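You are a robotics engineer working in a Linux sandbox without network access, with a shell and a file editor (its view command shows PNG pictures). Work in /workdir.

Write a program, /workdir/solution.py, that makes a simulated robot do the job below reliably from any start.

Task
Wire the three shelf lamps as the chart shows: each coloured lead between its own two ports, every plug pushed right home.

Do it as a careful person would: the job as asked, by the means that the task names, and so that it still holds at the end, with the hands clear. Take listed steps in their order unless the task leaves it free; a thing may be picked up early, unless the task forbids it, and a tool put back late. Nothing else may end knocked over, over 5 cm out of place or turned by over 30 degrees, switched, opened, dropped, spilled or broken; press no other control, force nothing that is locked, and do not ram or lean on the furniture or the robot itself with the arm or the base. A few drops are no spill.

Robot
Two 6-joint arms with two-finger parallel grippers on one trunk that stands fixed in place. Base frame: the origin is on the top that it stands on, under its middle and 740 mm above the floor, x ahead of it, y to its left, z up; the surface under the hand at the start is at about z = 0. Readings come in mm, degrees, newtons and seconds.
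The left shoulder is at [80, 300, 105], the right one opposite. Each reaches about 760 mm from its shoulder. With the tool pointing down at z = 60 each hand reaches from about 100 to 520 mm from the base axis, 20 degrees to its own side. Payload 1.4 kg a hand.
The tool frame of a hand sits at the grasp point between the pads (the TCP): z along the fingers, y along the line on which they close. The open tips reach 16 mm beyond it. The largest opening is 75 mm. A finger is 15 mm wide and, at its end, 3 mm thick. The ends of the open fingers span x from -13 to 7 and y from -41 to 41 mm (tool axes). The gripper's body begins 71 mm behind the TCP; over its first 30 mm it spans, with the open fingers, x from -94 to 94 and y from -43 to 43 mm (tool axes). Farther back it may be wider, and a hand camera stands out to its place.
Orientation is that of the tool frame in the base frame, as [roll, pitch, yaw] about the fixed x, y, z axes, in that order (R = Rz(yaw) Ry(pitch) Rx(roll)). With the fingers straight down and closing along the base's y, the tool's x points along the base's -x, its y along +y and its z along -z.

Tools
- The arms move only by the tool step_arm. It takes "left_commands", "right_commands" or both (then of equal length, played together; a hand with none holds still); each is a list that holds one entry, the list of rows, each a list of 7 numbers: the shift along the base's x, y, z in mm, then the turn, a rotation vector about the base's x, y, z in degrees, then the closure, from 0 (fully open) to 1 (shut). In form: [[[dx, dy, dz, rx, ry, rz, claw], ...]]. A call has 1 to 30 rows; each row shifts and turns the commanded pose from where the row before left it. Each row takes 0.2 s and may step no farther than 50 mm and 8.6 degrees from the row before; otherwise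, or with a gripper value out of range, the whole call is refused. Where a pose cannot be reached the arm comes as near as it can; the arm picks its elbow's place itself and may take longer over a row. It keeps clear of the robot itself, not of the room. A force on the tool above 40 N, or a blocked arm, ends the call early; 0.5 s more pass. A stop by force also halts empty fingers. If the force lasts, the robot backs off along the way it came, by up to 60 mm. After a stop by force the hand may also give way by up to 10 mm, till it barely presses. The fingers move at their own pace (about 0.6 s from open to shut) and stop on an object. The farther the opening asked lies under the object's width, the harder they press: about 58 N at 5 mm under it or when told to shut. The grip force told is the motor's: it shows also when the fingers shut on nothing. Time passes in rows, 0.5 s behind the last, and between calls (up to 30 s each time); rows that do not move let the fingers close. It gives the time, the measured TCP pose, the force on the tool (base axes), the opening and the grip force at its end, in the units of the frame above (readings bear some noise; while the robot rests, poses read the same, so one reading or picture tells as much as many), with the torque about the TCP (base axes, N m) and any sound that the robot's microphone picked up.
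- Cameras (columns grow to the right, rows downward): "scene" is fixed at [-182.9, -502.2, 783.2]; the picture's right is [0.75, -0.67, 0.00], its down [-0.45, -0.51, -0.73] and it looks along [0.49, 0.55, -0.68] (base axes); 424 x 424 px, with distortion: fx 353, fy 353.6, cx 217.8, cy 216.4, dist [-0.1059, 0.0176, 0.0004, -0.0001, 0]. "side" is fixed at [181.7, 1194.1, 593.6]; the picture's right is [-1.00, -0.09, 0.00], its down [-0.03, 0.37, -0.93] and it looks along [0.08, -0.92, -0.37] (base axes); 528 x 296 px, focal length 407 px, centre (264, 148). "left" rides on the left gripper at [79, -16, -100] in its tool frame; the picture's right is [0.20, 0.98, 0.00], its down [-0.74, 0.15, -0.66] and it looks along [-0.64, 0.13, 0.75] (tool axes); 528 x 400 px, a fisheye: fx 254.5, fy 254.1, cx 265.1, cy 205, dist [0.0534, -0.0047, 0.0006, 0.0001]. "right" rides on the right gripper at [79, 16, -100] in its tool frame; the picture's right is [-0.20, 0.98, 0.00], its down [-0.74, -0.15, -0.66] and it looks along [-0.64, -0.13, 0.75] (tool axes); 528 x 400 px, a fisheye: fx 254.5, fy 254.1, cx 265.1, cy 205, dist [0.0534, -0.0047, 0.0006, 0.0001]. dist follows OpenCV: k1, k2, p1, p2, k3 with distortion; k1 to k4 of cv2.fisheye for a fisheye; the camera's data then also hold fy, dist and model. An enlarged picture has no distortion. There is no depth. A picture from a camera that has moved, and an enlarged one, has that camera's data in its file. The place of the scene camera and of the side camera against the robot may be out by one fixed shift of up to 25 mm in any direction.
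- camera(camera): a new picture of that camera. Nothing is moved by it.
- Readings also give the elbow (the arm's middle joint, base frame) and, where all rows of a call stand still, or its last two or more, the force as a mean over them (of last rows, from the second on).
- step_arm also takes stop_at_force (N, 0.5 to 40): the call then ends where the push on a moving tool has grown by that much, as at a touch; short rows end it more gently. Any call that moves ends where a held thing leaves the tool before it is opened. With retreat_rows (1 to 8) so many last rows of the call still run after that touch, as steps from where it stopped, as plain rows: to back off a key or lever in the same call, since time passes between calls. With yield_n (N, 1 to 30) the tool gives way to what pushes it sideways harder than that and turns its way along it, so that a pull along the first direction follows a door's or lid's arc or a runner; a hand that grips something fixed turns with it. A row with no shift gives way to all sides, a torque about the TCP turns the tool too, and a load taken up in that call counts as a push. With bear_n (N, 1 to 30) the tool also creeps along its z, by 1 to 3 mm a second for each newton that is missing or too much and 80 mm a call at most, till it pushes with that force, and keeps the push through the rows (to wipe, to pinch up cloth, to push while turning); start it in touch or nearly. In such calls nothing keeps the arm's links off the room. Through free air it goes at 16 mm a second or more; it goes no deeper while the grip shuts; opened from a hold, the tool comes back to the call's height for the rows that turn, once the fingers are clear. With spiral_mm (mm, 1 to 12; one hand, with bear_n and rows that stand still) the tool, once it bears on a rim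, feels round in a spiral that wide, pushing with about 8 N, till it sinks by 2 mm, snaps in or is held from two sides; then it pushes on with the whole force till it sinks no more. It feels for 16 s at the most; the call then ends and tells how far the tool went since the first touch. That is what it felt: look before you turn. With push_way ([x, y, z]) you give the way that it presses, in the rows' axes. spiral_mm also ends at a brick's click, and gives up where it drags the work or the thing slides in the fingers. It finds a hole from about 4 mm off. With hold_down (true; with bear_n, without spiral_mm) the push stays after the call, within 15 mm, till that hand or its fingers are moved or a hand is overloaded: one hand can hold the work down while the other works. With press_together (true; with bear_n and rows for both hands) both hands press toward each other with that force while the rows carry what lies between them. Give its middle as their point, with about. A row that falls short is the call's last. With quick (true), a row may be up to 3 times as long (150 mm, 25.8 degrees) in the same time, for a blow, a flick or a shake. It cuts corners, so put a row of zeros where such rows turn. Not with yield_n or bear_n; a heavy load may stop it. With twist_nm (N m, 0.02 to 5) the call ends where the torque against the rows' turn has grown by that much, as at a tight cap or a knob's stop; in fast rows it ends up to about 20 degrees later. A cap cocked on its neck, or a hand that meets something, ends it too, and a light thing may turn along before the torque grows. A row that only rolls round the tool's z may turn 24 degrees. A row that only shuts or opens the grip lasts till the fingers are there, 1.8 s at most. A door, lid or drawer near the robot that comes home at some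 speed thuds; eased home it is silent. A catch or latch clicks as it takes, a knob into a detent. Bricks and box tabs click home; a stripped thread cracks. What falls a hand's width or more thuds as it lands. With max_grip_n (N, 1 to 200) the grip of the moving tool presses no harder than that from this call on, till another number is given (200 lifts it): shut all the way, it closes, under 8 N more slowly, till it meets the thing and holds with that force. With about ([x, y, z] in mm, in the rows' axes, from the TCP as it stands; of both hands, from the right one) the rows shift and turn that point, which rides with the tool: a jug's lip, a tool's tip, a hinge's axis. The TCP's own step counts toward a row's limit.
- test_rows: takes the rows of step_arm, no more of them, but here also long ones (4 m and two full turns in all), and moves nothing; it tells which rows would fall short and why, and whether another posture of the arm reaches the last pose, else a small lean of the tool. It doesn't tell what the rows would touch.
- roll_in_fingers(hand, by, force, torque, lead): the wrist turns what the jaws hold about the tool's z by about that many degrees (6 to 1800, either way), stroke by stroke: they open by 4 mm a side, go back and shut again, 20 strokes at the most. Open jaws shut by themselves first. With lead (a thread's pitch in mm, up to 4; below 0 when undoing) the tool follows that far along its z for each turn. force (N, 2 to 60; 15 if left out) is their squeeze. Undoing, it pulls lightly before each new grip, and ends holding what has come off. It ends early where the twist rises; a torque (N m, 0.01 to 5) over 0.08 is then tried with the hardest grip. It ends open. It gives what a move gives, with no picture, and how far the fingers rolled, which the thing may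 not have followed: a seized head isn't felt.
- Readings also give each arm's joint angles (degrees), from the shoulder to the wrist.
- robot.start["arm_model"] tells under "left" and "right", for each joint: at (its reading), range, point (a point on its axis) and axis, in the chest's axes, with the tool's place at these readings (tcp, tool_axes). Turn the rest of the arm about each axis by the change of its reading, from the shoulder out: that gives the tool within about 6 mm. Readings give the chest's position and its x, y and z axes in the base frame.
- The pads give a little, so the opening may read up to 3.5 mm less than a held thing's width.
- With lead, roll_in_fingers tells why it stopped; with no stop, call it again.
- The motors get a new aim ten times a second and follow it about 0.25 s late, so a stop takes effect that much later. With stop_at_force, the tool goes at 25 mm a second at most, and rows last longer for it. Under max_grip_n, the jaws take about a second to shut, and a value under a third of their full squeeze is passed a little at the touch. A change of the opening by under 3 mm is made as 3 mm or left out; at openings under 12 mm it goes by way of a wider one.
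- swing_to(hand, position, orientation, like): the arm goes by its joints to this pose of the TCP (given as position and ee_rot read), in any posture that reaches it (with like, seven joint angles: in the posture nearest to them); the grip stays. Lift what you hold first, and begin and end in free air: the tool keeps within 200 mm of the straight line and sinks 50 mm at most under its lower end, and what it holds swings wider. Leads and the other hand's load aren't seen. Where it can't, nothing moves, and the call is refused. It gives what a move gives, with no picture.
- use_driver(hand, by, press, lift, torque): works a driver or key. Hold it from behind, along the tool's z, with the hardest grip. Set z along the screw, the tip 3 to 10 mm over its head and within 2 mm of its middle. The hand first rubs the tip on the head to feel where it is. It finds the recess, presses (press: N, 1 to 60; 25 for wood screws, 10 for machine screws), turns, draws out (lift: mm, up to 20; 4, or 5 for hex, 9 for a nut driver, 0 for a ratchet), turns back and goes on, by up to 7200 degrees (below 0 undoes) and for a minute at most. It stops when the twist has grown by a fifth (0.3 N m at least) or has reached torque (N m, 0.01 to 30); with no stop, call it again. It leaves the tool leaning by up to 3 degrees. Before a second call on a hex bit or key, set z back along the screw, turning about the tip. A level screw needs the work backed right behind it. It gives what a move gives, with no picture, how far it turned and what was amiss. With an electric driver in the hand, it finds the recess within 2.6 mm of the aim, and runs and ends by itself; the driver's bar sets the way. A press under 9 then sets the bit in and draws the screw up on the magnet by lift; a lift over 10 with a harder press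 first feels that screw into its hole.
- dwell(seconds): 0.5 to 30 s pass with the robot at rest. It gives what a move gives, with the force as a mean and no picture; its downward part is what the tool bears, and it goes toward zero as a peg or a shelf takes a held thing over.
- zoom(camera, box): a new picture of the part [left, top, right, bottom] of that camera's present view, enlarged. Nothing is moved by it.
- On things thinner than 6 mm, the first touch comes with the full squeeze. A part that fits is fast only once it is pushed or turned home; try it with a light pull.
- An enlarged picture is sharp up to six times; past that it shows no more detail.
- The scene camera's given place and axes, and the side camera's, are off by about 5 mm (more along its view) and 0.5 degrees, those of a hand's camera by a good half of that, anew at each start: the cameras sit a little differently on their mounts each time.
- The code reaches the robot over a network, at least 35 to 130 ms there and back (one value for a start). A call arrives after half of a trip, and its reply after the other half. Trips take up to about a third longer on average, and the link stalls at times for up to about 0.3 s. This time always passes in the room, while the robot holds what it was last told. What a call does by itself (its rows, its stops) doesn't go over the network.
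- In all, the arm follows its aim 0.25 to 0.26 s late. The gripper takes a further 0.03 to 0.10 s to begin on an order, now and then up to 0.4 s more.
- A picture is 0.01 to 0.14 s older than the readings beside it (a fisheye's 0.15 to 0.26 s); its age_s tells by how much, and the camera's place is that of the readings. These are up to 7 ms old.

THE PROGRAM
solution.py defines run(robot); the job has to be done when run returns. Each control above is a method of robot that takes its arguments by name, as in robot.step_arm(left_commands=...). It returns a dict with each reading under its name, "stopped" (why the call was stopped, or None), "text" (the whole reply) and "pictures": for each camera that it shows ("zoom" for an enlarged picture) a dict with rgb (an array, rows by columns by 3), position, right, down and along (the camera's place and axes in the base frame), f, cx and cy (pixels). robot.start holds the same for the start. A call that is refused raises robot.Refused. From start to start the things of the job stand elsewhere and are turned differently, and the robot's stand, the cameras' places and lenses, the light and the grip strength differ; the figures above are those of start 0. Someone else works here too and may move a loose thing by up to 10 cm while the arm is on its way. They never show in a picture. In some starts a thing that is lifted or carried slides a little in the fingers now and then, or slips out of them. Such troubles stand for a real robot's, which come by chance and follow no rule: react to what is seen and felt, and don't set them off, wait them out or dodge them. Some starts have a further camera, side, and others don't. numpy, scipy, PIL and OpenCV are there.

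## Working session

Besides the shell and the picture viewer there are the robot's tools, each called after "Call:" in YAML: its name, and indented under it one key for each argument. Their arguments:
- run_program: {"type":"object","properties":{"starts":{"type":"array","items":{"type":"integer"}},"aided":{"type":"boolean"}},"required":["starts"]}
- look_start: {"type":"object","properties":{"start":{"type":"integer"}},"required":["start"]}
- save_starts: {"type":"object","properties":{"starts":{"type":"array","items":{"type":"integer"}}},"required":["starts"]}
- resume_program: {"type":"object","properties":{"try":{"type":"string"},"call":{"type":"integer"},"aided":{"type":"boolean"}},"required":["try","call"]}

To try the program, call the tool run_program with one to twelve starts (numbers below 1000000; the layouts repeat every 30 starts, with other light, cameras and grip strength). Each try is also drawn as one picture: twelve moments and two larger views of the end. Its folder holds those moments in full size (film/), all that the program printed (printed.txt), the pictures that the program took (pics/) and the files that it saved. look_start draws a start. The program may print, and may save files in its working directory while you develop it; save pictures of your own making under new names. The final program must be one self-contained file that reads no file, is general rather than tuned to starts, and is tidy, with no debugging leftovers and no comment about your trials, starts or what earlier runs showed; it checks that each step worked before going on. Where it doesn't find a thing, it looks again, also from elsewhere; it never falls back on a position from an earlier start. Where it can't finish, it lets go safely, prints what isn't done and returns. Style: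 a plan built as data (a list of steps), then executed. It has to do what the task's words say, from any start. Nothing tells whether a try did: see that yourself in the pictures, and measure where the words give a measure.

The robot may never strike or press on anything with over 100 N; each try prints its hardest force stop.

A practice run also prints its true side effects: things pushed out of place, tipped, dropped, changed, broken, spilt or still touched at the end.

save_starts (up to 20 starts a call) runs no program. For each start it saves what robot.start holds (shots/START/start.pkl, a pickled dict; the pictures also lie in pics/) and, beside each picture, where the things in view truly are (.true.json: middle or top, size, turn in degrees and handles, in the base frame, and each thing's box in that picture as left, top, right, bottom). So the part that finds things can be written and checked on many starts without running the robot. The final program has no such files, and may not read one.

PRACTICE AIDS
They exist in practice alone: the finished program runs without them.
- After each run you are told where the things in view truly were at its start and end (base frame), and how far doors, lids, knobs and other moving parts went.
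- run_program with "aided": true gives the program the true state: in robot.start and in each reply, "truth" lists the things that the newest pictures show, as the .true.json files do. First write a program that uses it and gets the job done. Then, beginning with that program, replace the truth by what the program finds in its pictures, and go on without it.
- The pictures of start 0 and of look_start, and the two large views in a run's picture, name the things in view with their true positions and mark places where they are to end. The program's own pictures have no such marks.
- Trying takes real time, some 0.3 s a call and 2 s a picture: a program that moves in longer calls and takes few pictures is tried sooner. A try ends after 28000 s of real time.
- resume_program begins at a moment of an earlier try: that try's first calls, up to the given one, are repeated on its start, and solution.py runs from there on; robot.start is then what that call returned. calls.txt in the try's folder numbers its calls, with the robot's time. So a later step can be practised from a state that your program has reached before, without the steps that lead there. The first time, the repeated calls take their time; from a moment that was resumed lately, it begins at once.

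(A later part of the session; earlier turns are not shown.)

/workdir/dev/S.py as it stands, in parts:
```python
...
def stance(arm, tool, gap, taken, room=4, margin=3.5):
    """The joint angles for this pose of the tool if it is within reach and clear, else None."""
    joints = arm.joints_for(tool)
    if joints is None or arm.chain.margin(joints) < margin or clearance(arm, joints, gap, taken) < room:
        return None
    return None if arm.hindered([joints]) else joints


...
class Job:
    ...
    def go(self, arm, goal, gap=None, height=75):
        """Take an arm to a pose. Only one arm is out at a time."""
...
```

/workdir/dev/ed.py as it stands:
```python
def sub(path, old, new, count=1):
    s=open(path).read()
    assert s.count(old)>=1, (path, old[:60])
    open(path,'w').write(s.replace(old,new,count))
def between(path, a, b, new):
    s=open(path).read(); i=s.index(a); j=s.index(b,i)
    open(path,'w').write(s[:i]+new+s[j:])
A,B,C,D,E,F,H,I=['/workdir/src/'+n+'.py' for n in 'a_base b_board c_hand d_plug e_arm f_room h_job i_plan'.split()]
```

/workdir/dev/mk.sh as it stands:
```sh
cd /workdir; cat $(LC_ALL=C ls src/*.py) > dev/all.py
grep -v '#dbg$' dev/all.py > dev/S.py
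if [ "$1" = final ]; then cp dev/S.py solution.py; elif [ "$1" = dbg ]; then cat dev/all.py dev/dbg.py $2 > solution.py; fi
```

```bash
cd /workdir; cat src/h_job.py
```

```text
# ---------------------------------------------------------------- ways to take a plug

LEANS = (35, 41, 28, 47, 22)        # forward leans of the tool with which a plug can be put in
OPEN = 28.0
HOME = (0.3, 0.45, 0.6)             # how far a plug may seem to stand out in the mean of 1, 2, 3 pictures
PUSH = (11, 14, 17, 20, 22, 24)     # forces, row by row
ROCKING_PUSH = (8, 15, 20, 22, *[25] * 14)
FIRM_PUSH = (2, 5, 8, 11, 14, 17, 20, 23, 26, 28, 29)
# The pads take a plug `along` behind its front face, with their ends `tips` over the table.
# With a `side` they come down so far beside it, and rake it there from under the cables.
Pinch = namedtuple("Pinch", "along gap tips side", defaults=[2.5, 0])
# `swivel` is the hand's heading against the plug's; a `direct` grasp can put the plug into its port.
Grasp = namedtuple("Grasp", "arm pinch lean swivel direct", defaults=[0, False])
PINCHES = [Pinch(along, gap) for along in (16, 19, 13, 22, 10, 7) for gap in (OPEN, 20)]
RAKES = [Pinch(along, 18, side=sign * side) for along in (16, 20, 12) for side in range(8, 21, 4) for sign in (1, -1)]


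def free_pinches(low, high):
    """The pinches that keep the fingers best off the cables around a plug, and the cost of the first."""
    x, y, costs = AROUND[..., 0], AROUND[..., 1], {}
    for pinch in PINCHES + RAKES:
        fingers = (np.abs(x + pinch.along + 1) < 9) & (np.abs(y - pinch.side) < pinch.gap / 2 + 4)
        effort = abs(pinch.along - 16) / 3 + 1.5 * (pinch.gap < OPEN) + 9 * bool(pinch.side) + abs(pinch.side) / 4
        costs[pinch] = effort + 0.5 * (low & fingers).sum() + 0.25 * (high & fingers).sum()
    least = min(costs.values())
    note("  pinch", min(costs, key=costs.get), round(least, 1), round(min(costs[p] for p in PINCHES), 1))  #dbg
    return [pinch for pinch in sorted(costs, key=costs.get)[:6] if costs[pinch] < least + 6], least


def widest(pinch):
    return max(pinch.gap, 2 * abs(pinch.side) + 20)


def grasp_pose(frame, grasp):
    """The tool's pose that has the ends of its pads on a plug that lies in this frame."""
    tool = leaning((0, 0, 0), grasp.swivel, grasp.lean)
    corners = carry(tool, FINGER_OUTLINE[1:3])
    lowest = corners[corners[:, 2].argmin()]
    touch = lowest + turn(Z * grasp.swivel) @ X * np.sign(grasp.lean) * 2 if grasp.lean else corners.mean(0)
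    return frame @ shifted(tool, [-grasp.pinch.along - touch[0], -touch[1], grasp.pinch.tips - AXIS_Z - lowest[2]])


# ---------------------------------------------------------------- the job

class Job:
    def __init__(self, robot):
        self.robot = robot
        self.arms = [Arm(robot, side) for side in ("left", "right")]
        self.active = None
        self.table = {}             # the table's tint in each camera
        self.wiring = {}            # port: the colour that the chart asks for
        self.seated = set()         # ports that have their plug
        self.checked = set()        # ports whose plug was seen to be home since a lead was last touched
        self.sightings = []         # loose plugs
        self.last_seen = {}         # colour: where a loose plug was before it went out of sight
        self.carried = None         # the colour in the hand
        self.missed = []            # places where the fingers found no cable
        self.laid = []              # (port, arm, place) of the plugs that were laid aside
        self.failures, self.pressed = Counter(), Counter()

    def ends(self, colour):
        """The two ports of a lead, the left one first."""
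        return [port for port in PORTS if self.wiring[port] == colour]

    def open_ends(self, colour):
        return [port for port in self.ends(colour) if port not in self.seated]

    def anchors(self, colour):
        return [port_place(port) for port in self.ends(colour) if port in self.seated]

    def tied(self):
        return {self.wiring[port] for port in self.seated}

    # ---- moving about

    def go(self, arm, goal, gap=None, height=75):
        """Take an arm to a pose. Only one arm is out at a time."""
        if self.active not in (None, arm):
            self.park()
        self.active, arm.bias = arm, np.clip(arm.bias, -0.6, 0.6)
        for _ in range(2):
            with suppress(Short):
                return arm.follow(route(arm, goal, self.seated, height), gap)
            note("  way back", len(way_back(arm, self.seated)))  #dbg
            with suppress(Short):
                arm.follow(way_back(arm, self.seated))
        return arm.follow(route(arm, goal, self.seated, height), gap)

    def park(self):
        arm = self.active
        if arm is not None:
            self.go(arm, arm.own_side((265, 330, 125), 0, 8), height=110)
        self.active = None

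    def clear_at(self, arm, tool, gap, shifts, but=()):
        """Whether an arm can stand at a pose with each of these shifts, clear of the seated plugs but these."""
        return all(stance(arm, shifted(tool, by), gap, self.seated.difference(but)) is not None for by in shifts)

    def hover(self, arm, tool, gap):
        """Bring the fingers over a grasp, and take a picture from there."""
        above = shifted(tool, Z * 25)
        self.go(arm, above, gap, 85)
        if np.linalg.norm(arm.tool()[:3, 3] - above[:3, 3]) > 7:
            arm.settle(above, 4)
        self.observe(arm)

    def descend(self, arm, tool):
        if (arm.tool() - tool)[2, 3] > 19:
            arm.move(shifted(tool, Z * 18), 8)
        arm.move(shifted(tool, Z * 3), 6)
        with suppress(Short):
            arm.settle(tool)
        note("  down", arm.tool()[:3, 3] - tool[:3, 3])  #dbg
        if np.abs(arm.tool()[:3, 3] - tool[:3, 3]).max() > 6:
            raise Trouble("the fingers did not get down to the lead")

    def let_go(self, arm):
        arm.held = self.carried = None
        arm.grip(OPEN - 4)
        tool = arm.tool()
        arm.move(shifted(tool, [-6 if tool[0, 3] > -60 else 0, 0, 40]), 15)

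    def nearest_arms(self, *places):
        def stretch(arm):
            shoulder = carry(arm.base(), arm.chain.points[0])
            return max(distance(place, shoulder) for place in places) - 80 * (arm is self.active)
        return sorted(self.arms, key=stretch)

    def best_in_reach(self, choices, gap):
        """Go to the cheapest of these (cost, arm, pose) that can be reached. Gives the arm, or None."""
        for _, arm, tool in sorted(choices, key=lambda choice: choice[0]):
            if stance(arm, tool, gap, self.seated, 10, 6) is not None:
                self.go(arm, tool, gap, 100)
                return arm
        return None

    # ---- seeing

    def masked(self, view):
        """Leave the seated plugs out of a picture."""
        for port in self.seated:
            ends = port_place(port) - X * np.array([[3], [BODY + 6]])
            if ((ends - view.frame[:3, 3]) @ view.frame[:3, 2] > 20).all():
                a, b = np.clip(view.project(ends), -3000, 3000).astype(int).tolist()
                cv2.line(view.hidden, a, b, 1, max(1, int(15 * view.scale(ends).max())))
        return view

    def observe(self, arm, spread=(4, 4, 4, 1, 1, 1), reaches=(8, 5, 3, 2)):
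        """Take a picture, and put the arm's idea of its own place right by the board in it."""
        view = self.masked(arm.look())
        fix = fit_board(view, view.frame, [port for port in PORTS if port not in self.seated], reaches, spread)
        view.fixed = fix is not None and fix.share > 0.5
        note("  fix", fix and twist_of(inverse(view.frame) @ fix.frame), fix and round(fix.share, 2), fix and len(fix.ports))  #dbg
        if view.fixed:
            arm.learn(fix, arm.joints)
            view.frame = arm.tool() @ arm.mount
        keep(view, "w", arm)  #dbg
        return view

    def close_up(self, arm, place, width):
        view = arm.zoom(place, width)
        view.maps = colour_maps(view, self.table[arm.side])
        return view

    def scan(self, arm, spot=None, colour=None):
        """Note the loose plugs in a new picture from above. Gives the picture.

        If plugs of this colour are missing from it, they are looked for in an enlarged one of the spot.
        """
        view = self.observe(arm)
        self.table[arm.side] = table_tint(view)
        view.maps = colour_maps(view, self.table[arm.side])
        view.plugs = find_plugs(view, COLOURS)
        if colour and sum(plug.colour == colour for plug in view.plugs) < len(self.open_ends(colour)):
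            close = self.masked(self.close_up(arm, spot, 240))
            keep(close, "c", arm, colour=colour, table=self.table[arm.side])  #dbg
            view.plugs += [plug for plug in find_plugs(close, [colour])
                           if all(distance(plug.middle, other.middle) > 12 for other in view.plugs)]
        for old in list(self.sightings):
            around = carry(old.frame, [(20, 0, 0), (-55, 0, 0), (-13, 20, 0), (-13, -20, 0)])
            if any(plug.colour == old.colour and distance(plug.middle, old.middle) < 30 for plug in view.plugs):
                self.sightings.remove(old)
            elif view.shows(view.project(around)).all() and view.scale(old.middle) > 0.9:
                self.sightings.remove(old)
                self.last_seen[old.colour] = old.middle
        self.sightings = view.plugs + self.sightings
        note("  seen", *[f"{p.colour[:3]}{p.frame[:2, 3]}{heading_of(p.frame):.0f}/{p.score:.2f}" for p in view.plugs])  #dbg
        return view

    def loose(self, colour):
        """The likeliest sightings of this colour, no more than there can be."""
        plugs = sorted((plug for plug in self.sightings if plug.colour == colour), key=lambda plug: plug.score < 0.75)
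        return plugs[:len(self.open_ends(colour))]

    def look_down_on(self, spot, colour=None):
        """Bring a camera as steeply over a spot as it gets, and scan. Gives None if none gets there."""
        choices = []
        for rank, arm in enumerate(self.nearest_arms(spot)):
            out = spot - carry(arm.base(), arm.chain.points[0])
            for heading, (lean, beyond) in product((0, np.degrees(np.arctan2(out[1], out[0]))), (
                    (-14, 5), (-7, 15), (0, 28), (0, 55), (0, 90), (8, 100), (18, 150))):
                tool = leaning((0, 0, 100), heading, lean)
                place = spot - turn(Z * heading) @ X * beyond - (tool @ arm.mount)[:3, 3]
                tool = shifted(tool, [min(place[0], -35), place[1], 0])
                choices.append((distance((tool @ arm.mount)[:3, 3], spot) + 40 * rank + 0.3 * abs(heading), arm, tool))
        arm = self.best_in_reach(choices, 60)
        return arm and self.scan(arm, spot, colour)

    # ---- first steps

    def find_board(self, arm):
        """Learn where the board stands and how the camera sits on the hand."""
        for place in (None, (350, 260, 130), (350, 130, 130), (330, 380, 150)):
            if place is not None:
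                self.go(arm, arm.own_side(place, 0, 10), 75)
            view, joints = arm.look(4), arm.joints
            fix = search_board(view)
            note(arm.side, "board", fix and fix.frame[:3, 3], fix and round(fix.share, 2))  #dbg
            if fix is not None and fix.share > 0.6:
                arm.stand = shifted(arm.stand, (fix.frame - view.frame)[:3, 3] * [1, 1, 0])
                break
        else:
            raise Trouble(f"the {arm.side} camera does not find the board")
        fits = []
        for place in ((250, 300, 125), (250, 200, 140), (280, 400, 140)):
            self.go(arm, arm.own_side(place, 0, 0), 75)
            picture = self.robot.camera(camera=arm.side)["pictures"][arm.side]
            fits.append(fit_mount(View(picture), camera_mount(arm.side)))
            note(arm.side, "mount", twist_of(inverse(camera_mount(arm.side)) @ fits[-1][0]), fits[-1][1])  #dbg
            if fits[-1][1] > 0.7:
                break
        arm.mount = max(fits, key=lambda fit: fit[1])[0]
        arm.learn(fix, joints)

    def survey(self, arm):
        """Learn the arm's own errors from views of the board, and look for the plugs on its side."""
        fixed = 0
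        for place, heading, lean in (((320, 240, 90), -20, 30), ((330, 110, 70), 25, 35),
                                     ((330, 200, 100), 0, 20), ((320, 300, 80), 0, 35)):
            if fixed < 2:
                self.go(arm, arm.own_side(place, heading, lean), 60)
                fixed += self.observe(arm, (8, 8, 8, 2, 2, 2), (14, 10, 6, 4, 3, 2)).fixed
        if fixed < 2:
            raise Trouble(f"the {arm.side} camera has lost the board")
        for place in ((270, 60, 125), (270, 310, 125)):
            self.go(arm, arm.own_side(place, 0, 3))
            self.scan(arm)
        note(arm.side, "errors", arm.errors)  #dbg

    def read_chart(self):
        readings = Counter()
        for place, heading, lean in (((360, 125, 190), -20, 80), ((370, 60, 180), -20, 85), ((380, 180, 190), -35, 85)):
            for arm in sorted(self.arms, key=lambda arm: arm is not self.active):
                self.go(arm, arm.own_side(place, heading, lean), 75)
                view = arm.zoom(CHART_FOOT + 150 * CHART_UP, 620)
                keep(view, "z", arm)  #dbg
                readings += chart_readings(view)
                note("  chart", [(" ".join(c[:3] for c in k), n) for k, n in readings.most_common(2)])  #dbg
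                for colours, count in readings.most_common(1):
                    if count >= 15 and count > 0.8 * readings.total():
                        self.wiring = dict(zip(PORTS, colours))
                        return
        raise Trouble("the chart could not be read")

    # ---- in which order

    def clash(self, first, later):
        """What speaks against wiring the first of these leads while the later one still lies loose.

        Its plugs should not lie among the other's cables, and its hoop should not come to lie on the
        other's plugs, nor round them, least of all if the two leads belong far apart.
        """
        ours, theirs = ([PORTS[port] for port in self.ends(colour)] for colour in (first, later))
        apart = ramp(max(ours[1] - theirs[0], theirs[1] - ours[0]), 30, 120)
        depths = np.array([hoop_depth(self.ends(first), plug.middle) for plug in self.loose(later)])
        stiff = np.array([bell(plug.middle[0], 70) for plug in self.loose(later)])
        cost = (bell(depths, 25) * (1.5 + 3 * stiff)).sum() + (0, 1 + 6 * apart, 0.3 + 3 * apart)[(depths > 0).sum()]
        for plug, other in product(self.loose(first), self.loose(later)):
            back, side, _ = carry(inverse(other.frame), plug.middle)
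            cost += 1.5 * (-230 < back < 0) * bell(side, 18)
        setbacks = [sum(self.failures[port] for port in self.ends(colour)) for colour in (first, later)]
        return cost + 1.5 * max(0, setbacks[0] - setbacks[1]) + 3 * (later in self.tied())

    def open_ports(self):
        """The ports that still want a plug, lead by lead. The plug that is ahead on a lead's way goes first."""
< truncated lines 288-481 >
...[:3, 3] + 100 * here[:3, 0]
            swing = np.clip(wrapped(np.degrees(np.arctan2(trail[1], trail[0])) - heading_of(frame)), -50, 50)
            postures = (frame @ pose(axes=turn(Z * angle)) for angle in (0, swing))
            direct = [any(way.direct for way in islice(self.grasps(there, PINCHES[:1], port), 1)) for there in postures]
            choices.append((sum(direct), frame, tool))
            if all(direct) or len(choices) > 60:
                break
        if not choices:
            raise Trouble(f"there is no place for the {colour} plug")
        _, frame, tool = max(choices, key=lambda choice: choice[0])
        note("  lay", frame[:2, 3], round(heading_of(frame)), _, len(choices))  #dbg
        self.laid.append((port, arm, middle_of(frame)))
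        self.go(arm, shifted(tool, Z * 20), height=85)
        arm.move(shifted(tool, Z * 2), 5)
        self.let_go(arm)
        self.sightings.insert(0, Plug(colour, frame, 1))

    def drag(self, colour, spot, tail=None):
        """Pull a plug that can't be taken out into the open by its own cable. Gives whether there was a way."""
        for behind in (50, 110, 0):
            view = self.look_down_on(spot - behind * X)
            for frame, shift in pulls(view, colour, spot, tail, self.tied())[:80] if view else ():
                place = frame[:3, 3]
                if any(distance(place, old) < 20 for old in self.missed[-4:]) or any(
                        tugs_at(end, place, shift, spot) for end in self.anchors(colour)):
                    continue
                for arm, lean, swivel in product(self.nearest_arms(place), (0, 20), (0, 180)):
                    tool = grasp_pose(frame, Grasp(arm, Pinch(0, 20, 0.5), lean, swivel))
                    if self.clear_at(arm, tool, OPEN, (0 * Z, 70 * Z, shift, shift + 70 * Z)):
                        note("  drag", place[:2], round(heading_of(frame)), shift)  #dbg
                        self.pull_cable(arm, tool, shift)
                        self.last_seen[colour] = spot + shift
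                        return True
        return False

    def pull_cable(self, arm, tool, shift):
        self.hover(arm, tool, 20)
        self.descend(arm, tool)
        arm.grip(0)
        note("  shut", arm.opening)  #dbg
        if arm.opening < 0.5:
            self.missed.append(tool[:3, 3])
            raise Trouble("the fingers missed the cable")
        with suppress(Stopped):
            arm.move(shifted(tool, shift + Z * 4), 5, stop_at_force=20)
        self.let_go(arm)

    # ---- putting it in

    def line_up(self, arm, port, offset):
        """Run the plug's tip up to the hole until it gets there in line. Gives the joints and their lead."""
        goal = seated_frame(port, -BARREL - 3) @ pose(offset) @ inverse(arm.held)
        end, start = (arm.joints_for(shifted(goal, -back * X), arm.joints) for back in (0, 12))
        if end is None or start is None:
            raise Trouble(f"the {arm.side} arm can't reach {port}")
        way = np.where(end >= start, 1.0, -1.0)
        start = end - way * np.maximum(np.abs(end - start), 0.7)
        lead = 0.8 * way * FRICTION
        for run_up in range(6):
            arm.play([start + lead - 1.6 * way * FRICTION] * 3 + list(np.linspace(start, end, 7) + lead))
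            miss = carry(arm.tool() @ arm.held, X * BARREL) - port_place(port) - offset
            note("  line", miss)  #dbg
            if np.hypot(*miss[1:]) < 0.8 + 0.15 * run_up and abs(miss[0] + 3) < 2.5:
                break
            lead += (0.75 if run_up == 0 else 0.5) * np.clip(end - arm.joints, -2, 2)
        if np.hypot(*miss[1:]) > 2.8:
            raise Trouble(f"something holds the hand back from {port}")
        return end, lead

    def press(self, arm, home, lead, forces, rock=0):
        """Press the held plug in with these forces, rocking it by so many degrees, and ease off.

        Gives whether it snapped.
        """
        slopes, text = arm.chain.slopes(home, carry(arm.held, X * BARREL / 2))[1], ""
        tilts = [turn(X * 45 * k) @ Y * rock * (1 < k < len(forces) - 1) for k in range(len(forces))]
        try:
            text += arm.play([home + lead + arm.strain(home, X * force)
                              + np.linalg.solve(slopes, np.r_[0, 0, 0, tilt @ arm.base()[:3, :3]])
                              for force, tilt in zip(forces, tilts)])
            arm.play([home + arm.strain(home, X * force) for force in (18, 12, 6, 2, 0)])
        except Stopped as stop:
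            text += stop.text
        note("  pressed", (arm.tool() @ arm.held)[:3, 3], "snap" in text, rock, max(forces))  #dbg
        return "snap" in text

    def push_in(self, arm, port, offset):
        """One try at the hole. Gives whether the plug snapped home."""
        end, lead = self.line_up(arm, port, offset)
        home = arm.joints_for(seated_frame(port, -2) @ pose(offset) @ inverse(arm.held), end)
        if home is None:
            raise Trouble(f"the {arm.side} arm can't reach {port}")
        snapped = "snap" in arm.play(list(np.linspace(end, home, 8)[1:] + lead) + [
            home + lead / 2 + arm.strain(home, X * force) for force in np.linspace(1, 8, 6)])
        miss = (arm.tool() @ arm.held)[:3, 3] - port_place(port)
        note("  touch", miss)  #dbg
        if not snapped and np.abs(miss[1:]).max() > 5:
            return False
        snapped |= self.press(arm, home, lead / 2, PUSH)
        return snapped or (arm.tool() @ arm.held)[0, 3] > -6.5 and self.press(arm, home, lead / 2, ROCKING_PUSH, 5)

    def insert(self, arm, port):
        """Carry the held plug to its port, close along the board where the hoops are low, and put it in.

        Gives False if it has come to sit in the fingers so that it has to be taken anew.
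        """
        tool = arm.tool()
        ahead = shifted(tool, [max(0, -80 - tool[0, 3]), 0, 90 - tool[2, 3]])
        if any(hoop_depth(self.ends(other), tool[:3, 3]) > -30 for other in self.tied() - {self.carried}):
            if stance(arm, ahead, OPEN, self.seated, 10) is not None:
                self.go(arm, ahead, height=90)
        front = seated_frame(port, -BARREL - 14)
        self.go(arm, front @ inverse(arm.held), height=90)
        for tries, offset in enumerate((0 * Z, 0 * Z, 2 * Z)):
            arm.bias = np.zeros(6)
            arm.move(front @ inverse(arm.held), 6)
            self.observe(arm)
            unsure = not self.measure_hold(arm).fitted
            if unsure and tries > 1 or not self.fits(arm, arm.held, port, 1):
                return False
            if self.push_in(arm, port, offset):
                self.seated.add(port)
                self.let_go(arm)
                return True
        raise Trouble(f"the {self.carried} plug did not go into {port}")

    def connect(self, port):
        """Put a plug of the chart's colour into this port. After a failure, it is first pulled into the open."""
        colour, setbacks, dragged = self.wiring[port], self.failures[port] % 3, False
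        self.checked.clear()
        for _ in range(5):
            try:
                plug, cables = self.locate(port)
            except Hidden:
                if self.drag(colour, self.last_seen.get(colour, port_place(port) - 60 * X)):
                    continue
                break
            pinches, cost = free_pinches(*cables)
            grasp = next(self.grasps(plug.frame, pinches, port), None)
            note("  grasp", grasp and (grasp.arm.side, grasp[1:]))  #dbg
            buried = cost > 30 or pinches[0].side != 0 and plug.frame[0, 3] > -60
            wanted, setbacks = setbacks + (cost > 10) + (buried and not dragged) > 1, 0
            if (grasp is None or wanted) and self.drag(colour, plug.middle, plug.frame):
                dragged = True
                continue
            if grasp is None:
                break
            arm, tool = grasp.arm, grasp_pose(plug.frame @ pose(Y * grasp.pinch.side), grasp)
            aside = next((shift for shift in ways_out(plug.frame, cables, grasp.pinch.side)
                          if self.clear_at(arm, tool, grasp.pinch.gap, (shift, shift + 70 * Z))), 0 * Z)
            self.take(plug, grasp, anyway=self.failures[port] > 3)
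            self.lift_clear(arm, aside, anyway=self.failures[port] > 1)
            if grasp.direct and self.fits(arm, arm.held, port) and self.insert(arm, port):
                return
            self.lay_aside(grasp, port)
        for other in self.seated.intersection(self.ends(colour)) if self.failures[port] % 3 == 2 else ():
            self.unplug(other)
        raise Trouble(f"no {colour} plug could be taken")

    # ---- checking

    def overlook(self, port, used, aslant):
        """Bring a camera high over a port, in line with the face of its box and away from the places used."""
        def serves(camera):
            across, down, along = carry(inverse(camera), [port_place(port), port_place(port) - 40 * X]).T
            ahead, aside, up = camera[:3, 3] - port_place(port)
            in_sight = (-0.7 * along < down) & (down < -0.22 * along) & (np.abs(across) < 0.5 * along)
            return in_sight.all() and abs(ahead) < 8 and 0.45 * aslant <= abs(aside) / up < 1.2

        arm, choices = self.active, []
        if arm and not used and arm.tool()[2, 3] > 100 and serves(arm.tool() @ arm.mount):
            return arm
        leans, backs = ((0, 20, 35), (90, 120, 150, 180)) if aslant else ((-35, -20, 0, 20), (0, 60, 120, 180))
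        for arm, height, swing, sign, lean, back in product(self.arms, (300, 260, 220, 185), (90, 105, 120, 150, 60),
                                                            (1, -1), leans, backs):
            tool = leaning((0, 0, 0), sign * swing, lean)
            tool = shifted(tool, [0, PORTS[port] - sign * back, height] - (tool @ arm.mount)[:3, 3])
            if serves(tool @ arm.mount):
                stale = any(np.linalg.norm((tool @ arm.mount)[:3, 3] - place) < 50 for place in used)
                choices.append((swing - height + back / 3 - 50 * (arm is self.active) + 500 * stale, arm, tool))
        arm = self.best_in_reach(choices, 20)
        if arm is None:
            raise Hidden(f"no camera gets over {port}")
        self.observe(arm)
        return arm

    def sights(self, port, count, aslant=False):
        """The plug at a port, as it is found in pictures from so many places."""
        used = []
        for _ in range(count):
            arm = self.overlook(port, used, aslant)
            view = self.close_up(arm, port_place(port) - 15 * X, 75)
            used.append(view.frame[:3, 3])
            keep(view, "s", arm, port=port, colour=self.wiring[port], table=self.table[arm.side])  #dbg
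            plug = find_in_port(view, port, self.wiring[port])
            note("  check", port, aslant, plug and (round(-plug.frame[0, 3], 2), round(carry(plug.frame, -X * BODY)[1] - PORTS[port], 1), round(plug.score, 2)), view.frame[:3, 3] - port_place(port), true_depth(port))  #dbg
            if plug is not None:
                yield plug

    def hangs(self, port):
        """Whether a plug droops from its port, which shows only from aslant."""
        try:
            return all(abs(carry(plug.frame, -X * BODY)[1] - PORTS[port]) > 3.7 for plug in self.sights(port, 2, True))
        except Hidden:
            return False

    def check(self, port):
        """See that the plug is in this port and right home. Press it if it stands out, take it out if it droops."""
        colour, plugs, home = self.wiring[port], [], False
        for limit, plug in zip(HOME, self.sights(port, len(HOME))):
            plugs.append(plug)
            out = -np.mean([seen.frame[0, 3] for seen in plugs])
            if home := out < limit + 0.4 * self.pressed[port]:
                break
        if not plugs:
            self.seated.discard(port)
            self.last_seen[colour] = port_place(port) - 80 * X
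            raise Trouble(f"the {colour} plug has come out of {port}")
        doubtful = not home or plugs[-1].score < 0.8 or any(arm.heard_pop for arm in self.arms)
        if doubtful and self.hangs(port):
            self.unplug(port)
            raise Trouble(f"the {colour} plug hung loose in {port}")
        if home:
            self.checked.add(port)
        else:
            self.pressed[port] += 1
            self.press_again(port, out)

    def pinch_in_port(self, port, out, pinch):
        """Take hold of the plug that stands so far out of this port. Gives the grasp."""
        frame = seated_frame(port, -out)
        for arm, lean in product(self.nearest_arms(frame[:3, 3]), LEANS):
            grasp = Grasp(arm, pinch, lean)
            tool = grasp_pose(frame, grasp)
            if self.clear_at(arm, tool, pinch.gap, (X * out, Z * 45), [port]):
                self.checked.clear()
                self.hover(arm, shifted(tool, -X * 12), pinch.gap)
                arm.move(shifted(tool, [-10, 0, 8]), 6)
                self.pinch_plug(grasp, frame, self.wiring[port])
                return grasp
        raise Trouble(f"no hand gets to the plug in {port}")

    def press_again(self, port, out):
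        arm = self.pinch_in_port(port, out, Pinch(17, 24)).arm
        home = arm.joints_for(shifted(arm.tool(), X * max(0, out - 2)), arm.joints)
        self.press(arm, arm.joints if home is None else home, 0, FIRM_PUSH)
        self.let_go(arm)

    def unplug(self, port):
        """Draw a plug out of its port, with the fingers low enough for one that droops, and lay it down."""
        grasp = self.pinch_in_port(port, 0, Pinch(19, 26, -8))
        arm, before, home = grasp.arm, grasp.arm.tool(), grasp.arm.joints
        arm.move(shifted(before, -X * 40), 2.5)
        if (before - arm.tool())[0, 3] < 22:
            self.press(arm, home, 0, FIRM_PUSH)
            self.failures[port] += 3
            raise Trouble(f"the plug is stuck in {port}")
        self.seated.discard(port)
        self.carried = self.wiring[port]
        self.lay_aside(grasp._replace(pinch=PINCHES[0]), port)

    # ---- after trouble

    def recover(self):
        """Lay down what is carried, and lift the hand clear."""
        arm = self.active
        if arm is None:
            return
        try:
            if self.carried is not None:
                plug = arm.tool() @ arm.held
                self.last_seen[self.carried] = middle_of(plug)
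                if arm.opening > 3 and plug[2, 3] > AXIS_Z + 8:
                    back = X * min(0, -90 - plug[0, 3])
                    arm.move(shifted(arm.tool(), back), 10)
                    self.last_seen[self.carried] += back
                    arm.move(shifted(arm.tool(), Z * max(AXIS_Z + 5 - plug[2, 3], 22 - arm.tool()[2, 3])), 8)
        except Trouble as trouble:
            print(trouble)
        try:
            if arm.tool()[2, 3] < 70 or arm.gap < 10:
                self.let_go(arm)
        except Trouble as trouble:
            print(trouble)
```

```bash
cd /workdir; grep -n "def stance" -A28 src/f_room.py; sed -n 1,87p src/f_room.py | head -100; cat src/i_plan.py
```

```text
39:def stance(arm, tool, gap, taken, room=4, margin=3.5):
40-    """The joint angles for this pose of the tool if it is within reach and clear, else None."""
41-    joints = arm.joints_for(tool)
42-    if joints is None or arm.chain.margin(joints) < margin or clearance(arm, joints, gap, taken) < room:
43-        return None
44-    return None if arm.hindered([joints]) else joints
45-
46-
47-def ways(arm, goal, end, height):
48-    """Paths for the tool to a pose: up, across and down. It goes more slowly with a plug."""
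49-    start, pace = arm.tool(), 35 if arm.held is None else 18
50-    for rise, back in ((0, 0), (0, 40), (30, 0), (30, 60), (60, 0), (60, 30), (-30, 0), (0, 100), (100, 0)):
51-        first, last = (shifted(tool, [min(0, -30 - back - tool[0, 3]) * (back > 0), 0,
52-                                      max(0, height + rise - tool[2, 3])]) for tool in (start, goal))
53-        up, over = arm.line(arm.joints, first, 20), arm.joints_for(last, end)
54-        down = None if up is None or over is None else arm.line(over, goal, 20)
55-        if down is None:
56-            continue
57-        steps = int(max(7 * np.abs(over - up[-1]).max(), np.linalg.norm(first[:3, 3] - last[:3, 3])) / pace) + 2
58-        for across in (arm.line(up[-1], last, pace), list(np.linspace(up[-1], over, steps)[1:])):
59-            if across is not None and np.abs(across[-1] - over).max() < 1:
60-                yield up + across + down
61-
62-
63-def route(arm, goal, taken, height=75):
64-    """The first path to a pose that keeps well clear, or else the one that keeps clearest."""
65-    end = arm.joints_for(goal)
66-    if end is None:
67-        raise Trouble(f"the {arm.side} arm can't reach there")


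# ---------------------------------------------------------------- keeping clear

def spaced(corners, pitch):
    """Points along the lines between all of these corners."""
    corners = np.array(corners, float)
    return np.vstack([np.linspace(a, b, int(np.linalg.norm(b - a) / pitch) + 2)
                      for k, a in enumerate(corners) for b in corners[k + 1:]])


FINGER_SKIN = np.vstack([spaced(FINGER_PARTS[0], 7), spaced(FINGER_PARTS[1], 14),
                         spaced([(-52, 0, -47), (-52, 18, -50), (-94, 0, -66), (-94, 18, -66)], 10)])
HAND_SKIN = np.vstack([spaced([(x, y, z) for x in (-94, 20) for y in (-43, 43) for z in (-71, -101)], 16),
                       spaced([(x, y, z) for x in (60, 97) for y in (-38, 38) for z in (-88, -130)], 16),
                       spaced([(x, y, z) for x in (-35, 35) for y in (-35, 35) for z in (-101, -200)], 25)])
FIXTURES = [(low, high) for low, high, _ in BOXES + [PLANK]] + [
    ((15, 205, 62), (50, 235, 80)), ((85, -700, 0), (400, 700, 400))] + [
    ((12, PORTS[port] - 24, 62), (70, PORTS[port] + 24, 129)) for port in PORTS if "lamp" in port]


def clearance(arm, joints, gap, taken):
    """How far the hand stays from the table, the board, the plugs in it and the rest of the robot."""
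    tool, base = arm.tool(joints), arm.base()
    fingers = carry(tool, np.vstack([on_finger(FINGER_SKIN, gap, sign) for sign in (1, -1)]))
    hand = carry(tool, HAND_SKIN)
    points = np.vstack([fingers, hand])
    boxes = FIXTURES + [((-48, PORTS[port] - 5, 29), (0, PORTS[port] + 5, 39)) for port in taken]
    low, high = np.array(boxes).transpose(1, 0, 2)[:, :, None]
    room = np.linalg.norm(np.maximum(0, np.maximum(low - points, points - high)), axis=2).min()
    other = -1 if arm.side == "left" else 1
    posts = carry(base, [(0, 0, 0)] + [(x, 320 * other, 0) for x in (60, 180, 300)])
    wrist = carry(base, arm.chain.links(joints)[1][3:5])
    sides = min(points[:, 1].min(), wrist[:, 1].min() - 40) - (PLANK[0][1] - 190)
    return min(room, sides, hand[:, 2].min() - 15, fingers[:, 2].min() + 10,
               np.linalg.norm(points[:, :2] - posts[:, None, :2], axis=2).min() - 70)


def stance(arm, tool, gap, taken, room=4, margin=3.5):
    """The joint angles for this pose of the tool if it is within reach and clear, else None."""
    joints = arm.joints_for(tool)
    if joints is None or arm.chain.margin(joints) < margin or clearance(arm, joints, gap, taken) < room:
        return None
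    return None if arm.hindered([joints]) else joints


def ways(arm, goal, end, height):
    """Paths for the tool to a pose: up, across and down. It goes more slowly with a plug."""
    start, pace = arm.tool(), 35 if arm.held is None else 18
    for rise, back in ((0, 0), (0, 40), (30, 0), (30, 60), (60, 0), (60, 30), (-30, 0), (0, 100), (100, 0)):
        first, last = (shifted(tool, [min(0, -30 - back - tool[0, 3]) * (back > 0), 0,
                                      max(0, height + rise - tool[2, 3])]) for tool in (start, goal))
        up, over = arm.line(arm.joints, first, 20), arm.joints_for(last, end)
        down = None if up is None or over is None else arm.line(over, goal, 20)
        if down is None:
            continue
        steps = int(max(7 * np.abs(over - up[-1]).max(), np.linalg.norm(first[:3, 3] - last[:3, 3])) / pace) + 2
        for across in (arm.line(up[-1], last, pace), list(np.linspace(up[-1], over, steps)[1:])):
            if across is not None and np.abs(across[-1] - over).max() < 1:
                yield up + across + down


def route(arm, goal, taken, height=75):
    """The first path to a pose that keeps well clear, or else the one that keeps clearest."""
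    end = arm.joints_for(goal)
    if end is None:
        raise Trouble(f"the {arm.side} arm can't reach there")
    gap, tight = max(arm.gap, arm.opening), []
    needed = min(8, *(clearance(arm, joints, gap, taken) - 1.5 for joints in (arm.joints, end)))
    for path in ways(arm, goal, end, height):
        room = min(clearance(arm, joints, gap, taken) for joints in path)
        if room > min(1, needed) and not arm.hindered(path):
            if room > needed:
                return path
            tight.append((room, path))
    if not tight:
        raise Short(f"the {arm.side} arm has no clear way")
    return max(tight, key=lambda way: way[0])[1]


def way_back(arm, taken):
    """A short path out of a tight posture toward the one in which the arm began, as far as it keeps clear."""
    gap, change = max(arm.gap, arm.opening), arm.chain.rest - arm.joints
    needed = min(8, clearance(arm, arm.joints, gap, taken) - 1.5)
    steps = max(5, np.abs(change).max() / 4, np.linalg.norm((arm.tool(arm.chain.rest) - arm.tool())[:3, 3]) / 10)
    path = (arm.joints + change * k / steps for k in range(1, 6))
    return list(takewhile(lambda joints: clearance(arm, joints, gap, taken) > needed, path))


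# ---------------------------------------------------------------- the plan

TRIES, TIME_LIMIT = 8, 4000
Step = namedtuple("Step", "name subject action arguments")


def preparation(job):
    steps = []
    for arm in job.arms:
        steps += [Step(f"find the board with the {arm.side} hand", arm.side, job.find_board, [arm]),
                  Step(f"look over the {arm.side} side", arm.side, job.survey, [arm])]
    return steps + [Step("read the chart", "chart", job.read_chart, [])]


def wiring_plan(job):
    """The steps that are left: plugs to put in, then a look at every plug that has not had one since."""
    ports = [port for port in job.open_ports() if job.failures[port] < TRIES]
    steps = [Step(f"put the {job.wiring[port]} plug into {port}", port, job.connect, [port]) for port in ports]
    order = list(PORTS)[::1 if job.active is job.arms[0] else -1]
    return steps or [Step(f"check {port}", port, job.check, [port]) for port in order
                     if port in job.seated - job.checked and job.failures[port] < TRIES and job.pressed[port] < 4]


def execute(job, steps):
    """Carry out steps until one fails. Gives whether all of them worked."""
    for step in steps:
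        note("==", step.name)  #dbg
        try:
            step.action(*step.arguments)
        except Exception as trouble:
            if not isinstance(trouble, Trouble): import traceback; note("EXC", traceback.format_exc())  #dbg
            note("!!", trouble)  #dbg
            print(f"Could not {step.name}: {trouble}.")
            job.failures[step.subject] += 1
            job.recover()
            return False
    return True


def run(robot):
    job = Job(robot)
    if all(any(execute(job, [step]) for _ in range(3)) for step in preparation(job)):
        while (steps := wiring_plan(job)) and max(arm.time for arm in job.arms) < TIME_LIMIT:
            note("plan", *[step.subject for step in steps])  #dbg
            execute(job, steps)
    any(execute(job, [Step("take the hands away", "hands", job.park, [])]) for _ in range(3))
    left = [port for port in PORTS if port not in job.checked]
    print("Not done: " + ", ".join(left) + "." if left else "All ten plugs are in their ports and right home.")
```

```bash
cd /workdir; cat src/e_arm.py
```

```text
# ---------------------------------------------------------------- the arms

FRICTION = np.array([0.4, 1.0, 1.0, 1.15, 0.85, 0.9])           # degrees that a joint trails its aim
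STIFFNESS = np.radians([80, 80, 80, 10, 10, 10]) * 1000         # N mm to a degree
TURNING = [0, 1, 3, 4, 5, 6]
BOARD_AHEAD = 450                                               # the middle of the search for the board
DOWN = np.diag([-1.0, 1.0, -1.0])


def leaning(place, heading, lean):
    """The tool's pose with the fingers pointing down, and forward along this heading by the lean."""
    return pose(place, turn(Z * heading) @ turn(-Y * lean) @ DOWN)


class Chain:
    """The kinematics of one arm in the robot's base frame."""

    def __init__(self, model, chest):
        self.rest = np.array(model["at"])[TURNING]
        self.low, self.high = np.array(model["range"])[TURNING].T
        self.points = np.array(model["point"])[TURNING] + chest
        self.axes = unit(np.array(model["axis"])[TURNING])
        self.tool = pose(np.add(model["tcp"], chest), squared_up(np.transpose(model["tool_axes"])))

    def links(self, joints):
        """The tool's pose, and a point on each joint's axis with that axis."""
        frame, pivots, axes = np.eye(4), [], []
        for axis, point, angle in zip(self.axes, self.points, joints - self.rest):
            pivots.append(carry(frame, point))
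            axes.append(frame[:3, :3] @ axis)
            swing = turn(axis * angle)
            frame = frame @ pose(point - swing @ point, swing)
        return frame @ self.tool, np.array(pivots), np.array(axes)

    def forward(self, joints):
        return self.links(joints)[0]

    def slopes(self, joints, point=(0, 0, 0)):
        """The tool's pose, and how a point of it shifts and turns with each joint."""
        tool, pivots, axes = self.links(joints)
        return tool, np.vstack([np.radians(np.cross(axes, carry(tool, point) - pivots)).T, axes.T])

    def inverse(self, goal, joints=None):
        if joints is None:
            out = carry(goal, -166 * Z) - self.points[0]
            bearing, mirror = np.degrees(np.arctan2(out[1], out[0])), np.sign(self.axes[0, 2])
            roll = wrapped(heading_of(goal @ pose(axes=turn(Z * 90))) - 90 - bearing)
            joints = np.array([mirror * bearing, 15, 100, 50, 90, -mirror * roll])
        for _ in range(25):
            tool, slopes = self.slopes(joints)
            error = np.r_[goal[:3, 3] - tool[:3, 3], turn_of(goal[:3, :3] @ tool[:3, :3].T)]
            if np.abs(error).max() < 0.005:
                return joints
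            step = np.linalg.lstsq(slopes, error, rcond=1e-4)[0]
            joints = joints + step * min(1, 20 / np.abs(step).max())
        return None

    def margin(self, joints):
        """Degrees left to the nearest limit, or to the stretched elbow."""
        return min((joints - self.low).min(), (self.high - joints).min(), (joints[2] - 18) / 2)

    def cramped(self, joints):
        """Whether the hand is so near its own shoulder that only the robot can tell if it is clear."""
        hand = carry(self.forward(joints), HAND_SKIN)
        near = np.linalg.norm(hand[:, :2] - self.points[0, :2], axis=1) < 80
        return joints[2] > 144 or (near & (hand[:, 2] < 180)).any()


class Arm:
    """One arm with its camera. It learns from its pictures of the board where it truly is."""

    def __init__(self, robot, side):
        self.robot, self.side, self.heard_pop = robot, side, False
        self.chain = Chain(robot.start["arm_model"][side], robot.start["chest position"])
        self.read(robot.start)
        self.aim, self.bias = self.chain.forward(self.joints), np.zeros(6)
        self.gap, self.held, self.wide = 75.0, None, None
        self.mount = camera_mount(side)
        self.stand, self.errors, self.fixes = pose(-BOARD_AHEAD * X), np.zeros(18), []
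        self.local, self.local_joints = np.zeros(6), self.joints

    def call(self, control, **arguments):
        """Use one of the robot's controls, and listen for a plug that pops out of its port."""
        reply = control(**arguments)
        self.heard_pop |= "pop" in reply["text"]
        return reply

    def read(self, reply):
        self.reply = reply  #dbg
        told = np.array(reply[self.side + "_joint angles"])[TURNING]
        axes = Rotation.from_euler("xyz", reply[self.side + "_ee_rot"], degrees=True).as_matrix()
        joints = self.chain.inverse(pose(reply[self.side + "_position"], axes), told)
        self.joints = told if joints is None else joints
        self.opening, self.time = reply[self.side + "_finger_gap"], reply["time"]

    # ---- where the tool truly is

    def base(self, errors=None):
        errors = self.errors if errors is None else errors
        return pose((*errors[:2], 0), turn(Z * errors[2])) @ self.stand

    def modelled(self, joints, errors):
        """The tool's pose with the base's place, joint offsets, sag and a last twist put right."""
        sag = np.r_[0, errors[9:12], 0, 0] * (joints - self.chain.rest) / 100
        return self.base(errors) @ self.chain.forward(joints + errors[3:9] + sag) @ twist(errors[12:])

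    def tool(self, joints=None):
        joints = self.joints if joints is None else joints
        fade = np.exp(-0.5 * np.sum(((joints - self.local_joints) / 20) ** 2))
        return self.modelled(joints, self.errors) @ twist(fade * self.local)

    def own_side(self, place, heading, lean):
        """A pose that is given in the base frame for the left arm, mirrored for the right one."""
        sign = 1 if self.side == "left" else -1
        return self.base() @ leaning(np.multiply(place, [1, sign, 1]), heading * sign, lean)

    def joints_for(self, goal, near=None):
        """The joint readings at which the tool truly has this pose, or None if it is out of reach."""
        back = inverse(self.base())
        joints = self.chain.inverse(back @ goal) if near is None else near
        for _ in range(3):
            if joints is not None:
                error = inverse(back @ self.tool(joints)) @ self.chain.forward(joints)
                joints = self.chain.inverse(back @ goal @ error, joints)
        return joints if joints is not None and self.chain.margin(joints) > 0 else None

    def learn(self, fix, joints):
        """Take in where the camera was seen to be at these joint readings."""
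        slack = np.diag(np.square([0.6, 0.6, 0.6, 0.2, 0.2, 0.2]))
        weight = np.linalg.cholesky(np.linalg.inv(np.linalg.inv(fix.information) + slack)).T
        self.fixes = self.fixes[:6] + self.fixes[6:][-20:] + [(joints, inverse(fix.frame), weight)]
        spread = [30, 30, 5] + [2] * 6 + [1.5] * 3 + [1.5] * 3 + [0.5] * 3

        def errors(x):
            return np.concatenate([w @ twist_of(seen @ self.modelled(angles, x) @ self.mount)
                                   for angles, seen, w in self.fixes])

        self.errors, _ = solve(errors, self.errors, spread, outlier=3, rounds=2 if len(self.fixes) > 4 else 6)
        camera = self.modelled(joints, self.errors) @ self.mount
        step = np.linalg.solve(fix.information + np.linalg.inv(4 * slack),
                               fix.information @ twist_of(inverse(camera) @ fix.frame))
        self.local, self.local_joints = twist_of(self.mount @ twist(step) @ inverse(self.mount)), joints

    # ---- pictures

    def view(self, picture, margin):
        view = View(picture, self.tool() @ self.mount)
        gap = self.opening if self.held is None else 2 * RADIUS
        view.hidden = np.maximum(view.hidden, hand_cover(view, self.mount, gap, margin))
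        return view

    def look(self, margin=1.0):
        self.wide = self.view(self.call(self.robot.camera, camera=self.side)["pictures"][self.side], margin)
        return self.wide

    def zoom(self, place, width):
        """An enlarged picture of this many millimetres around a place."""
        frame = self.tool() @ self.mount
        half = np.clip(self.wide.scale(place, frame) * width / 2, 40, 150)
        middle = np.clip(self.wide.project(place, frame), half, self.wide.size - half)
        box = [int(round(k)) for k in (*(middle - half), *(middle + half))]
        return self.view(self.call(self.robot.zoom, camera=self.side, box=box)["pictures"]["zoom"], 0.3)

    # ---- moving

    def play(self, aims, gap=None, **limits):
        """Send the motors through these joint angles. Gives the robot's replies as text."""
        self.gap = self.gap if gap is None else gap
        claw = float(np.clip(1 - self.gap / 75, 0, 1))
        rows, aim = [], self.aim
        for joints in aims:
            goal = self.chain.forward(np.clip(joints + self.bias, self.chain.low + 2, self.chain.high - 2))
            size = max(np.linalg.norm(goal[:3, 3] - aim[:3, 3]) / 45,
                       np.linalg.norm(turn_of(goal[:3, :3] @ aim[:3, :3].T)) / 8)
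            for left in range(int(size) + 1, 0, -1):
                part = blend(aim, goal, 1 / left)
                shift = np.round(part[:3, 3] - aim[:3, 3], 1)
                swing = np.round(turn_of(part[:3, :3] @ aim[:3, :3].T), 1)
                aim = pose(aim[:3, 3] + shift, turn(swing) @ aim[:3, :3])
                rows.append(([*shift.tolist(), *swing.tolist(), claw], aim))
        text = ""
        for first in range(0, len(rows), 30):
            batch = rows[first:first + 30]
            reply = self.call(self.robot.step_arm, **{self.side + "_commands": [[row for row, _ in batch]]}, **limits)
            self.read(reply)
            self.aim, text = batch[-1][1], text + reply["text"]
            trace(self, reply)  #dbg
            if reply["stopped"] or "out of reach" in reply["text"]:
                self.aim, self.bias = self.chain.forward(self.joints), np.zeros(6)
                if reply["stopped"]:
                    raise Stopped(f"the {self.side} arm was stopped ({reply['stopped']})", text)
                raise Short(f"the {self.side} arm fell short", text)
        return text

    def hindered(self, path):
        """Whether the robot finds that the arm would meet its body on a path, or a little nearer in."""
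        if not any(map(self.chain.cramped, path)):
            return False
        rows, aim = [], self.aim
        for joints in path[::-len(path) // 15][::-1]:
            goal = self.chain.forward(joints)
            goal = shifted(goal, 7 * unit((self.chain.points[0] - goal[:3, 3]) * [1, 1, 0]) * (len(path) == 1))
            rows.append([*(goal - aim)[:3, 3].tolist(), *turn_of(goal[:3, :3] @ aim[:3, :3].T).tolist(), 0.5])
            aim = goal
        text = self.robot.test_rows(**{self.side + "_commands": [rows]})["text"]
        note("    test", len(path), text[:150])  #dbg
        return "fall short" in text

    def line(self, joints, goal, step):
        """Joint angles along a straight line of the tool from these angles on, or None."""
        start, path = self.tool(joints), [joints]
        size = max(np.linalg.norm(goal[:3, 3] - start[:3, 3]) / step,
                   np.linalg.norm(turn_of(goal[:3, :3] @ start[:3, :3].T)) / min(7, step / 3))
        for share in np.linspace(0, 1, int(size) + 2)[1:]:
            path.append(self.joints_for(blend(start, goal, share), path[-1]))
            if path[-1] is None:
                return None
        return path[1:]

    def follow(self, path, gap=None, **limits):
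        """Go along a path of joint angles, each joint led ahead by its friction."""
        lead, aims = np.zeros(6), []
        for before, joints in zip([self.joints, *path], path):
            lead = np.clip(lead + 8 * (joints - before), -FRICTION, FRICTION)
            aims.append(joints + 0.8 * lead)
        self.play(aims + path[-1:], gap, **limits)

    def move(self, goal, step, **limits):
        path = self.line(self.joints, goal, step)
        if path is None:
            raise Trouble(f"the {self.side} arm can't go that way")
        self.follow(path, **limits)

    def settle(self, goal, within=(2.5, 2.5, 0.9), tries=3):
        """Come to rest at a pose close by. Swinging the aims ever less leaves no friction standing."""
        joints = self.joints_for(goal, self.joints)
        if joints is None:
            raise Trouble(f"the {self.side} arm can't reach there")
        sizes = [*np.repeat([1.3, -1.15, 1.0, -0.85, 0.7, -0.5], 2), 0]
        for _ in range(tries):
            self.play([joints + size * FRICTION * [1, 1, -1, 1, 1, 1] for size in sizes])
            self.bias = np.clip(self.bias + 0.6 * (joints - self.joints), -2, 2)
            if (np.abs(self.tool()[:3, 3] - goal[:3, 3]) < within).all():
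                break

    def strain(self, joints, force):
        """How far the aims have to lead to press on the held plug with this force."""
        slopes = self.chain.slopes(joints, self.held[:3, 3])[1][:3]
        return slopes.T @ (force @ self.base()[:3, :3]) * np.degrees(1) / STIFFNESS

    def grip(self, gap):
        self.play([self.joints] * 4, gap)
```

```bash
cd /workdir/dev; python - <<'E'
from ed import *
sub(H, '''        """Go to the cheapest of these (cost, arm, pose) that can be reached. Gives the arm, or None."""
        for _, arm, tool in sorted(choices, key=lambda choice: choice[0]):
            if stance(arm, tool, gap, self.seated, 10, 6) is not None:
                self.go(arm, tool, gap, 100)
                return arm
        return None
''', '''        """Go to the cheapest (cost, arm, pose) in reach, with the elbow well bent if it can be. Gives the arm."""
        for bend, (_, arm, tool) in product((52, 0), sorted(choices, key=lambda choice: choice[0])):
            joints = stance(arm, tool, gap, self.seated, 10, 6)
            if joints is not None and joints[2] > bend:
                self.go(arm, tool, gap, 100)
                return arm
        return None
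''')
E
cd ..; sh dev/mk.sh final; cd dev; python undef.py S.py | head; awk 'length>120' S.py; grep -n "note(\|keep(\|#dbg\|trace(" S.py ../solution.py; cd ..; md5sum solution.py; cp -r src src_v13
```

```text
unused local hue colour_maps
unused local vivid colour_maps
unused local values likeness
unused local seen likeness
unused local other clearance
unused local arms grasps
unused local bends grasps
unused local slopes press
unused top {'_', 'run'}
long lines 0 lines 1921
a6036051b45f5fc909bc151e56a199be  solution.py
```

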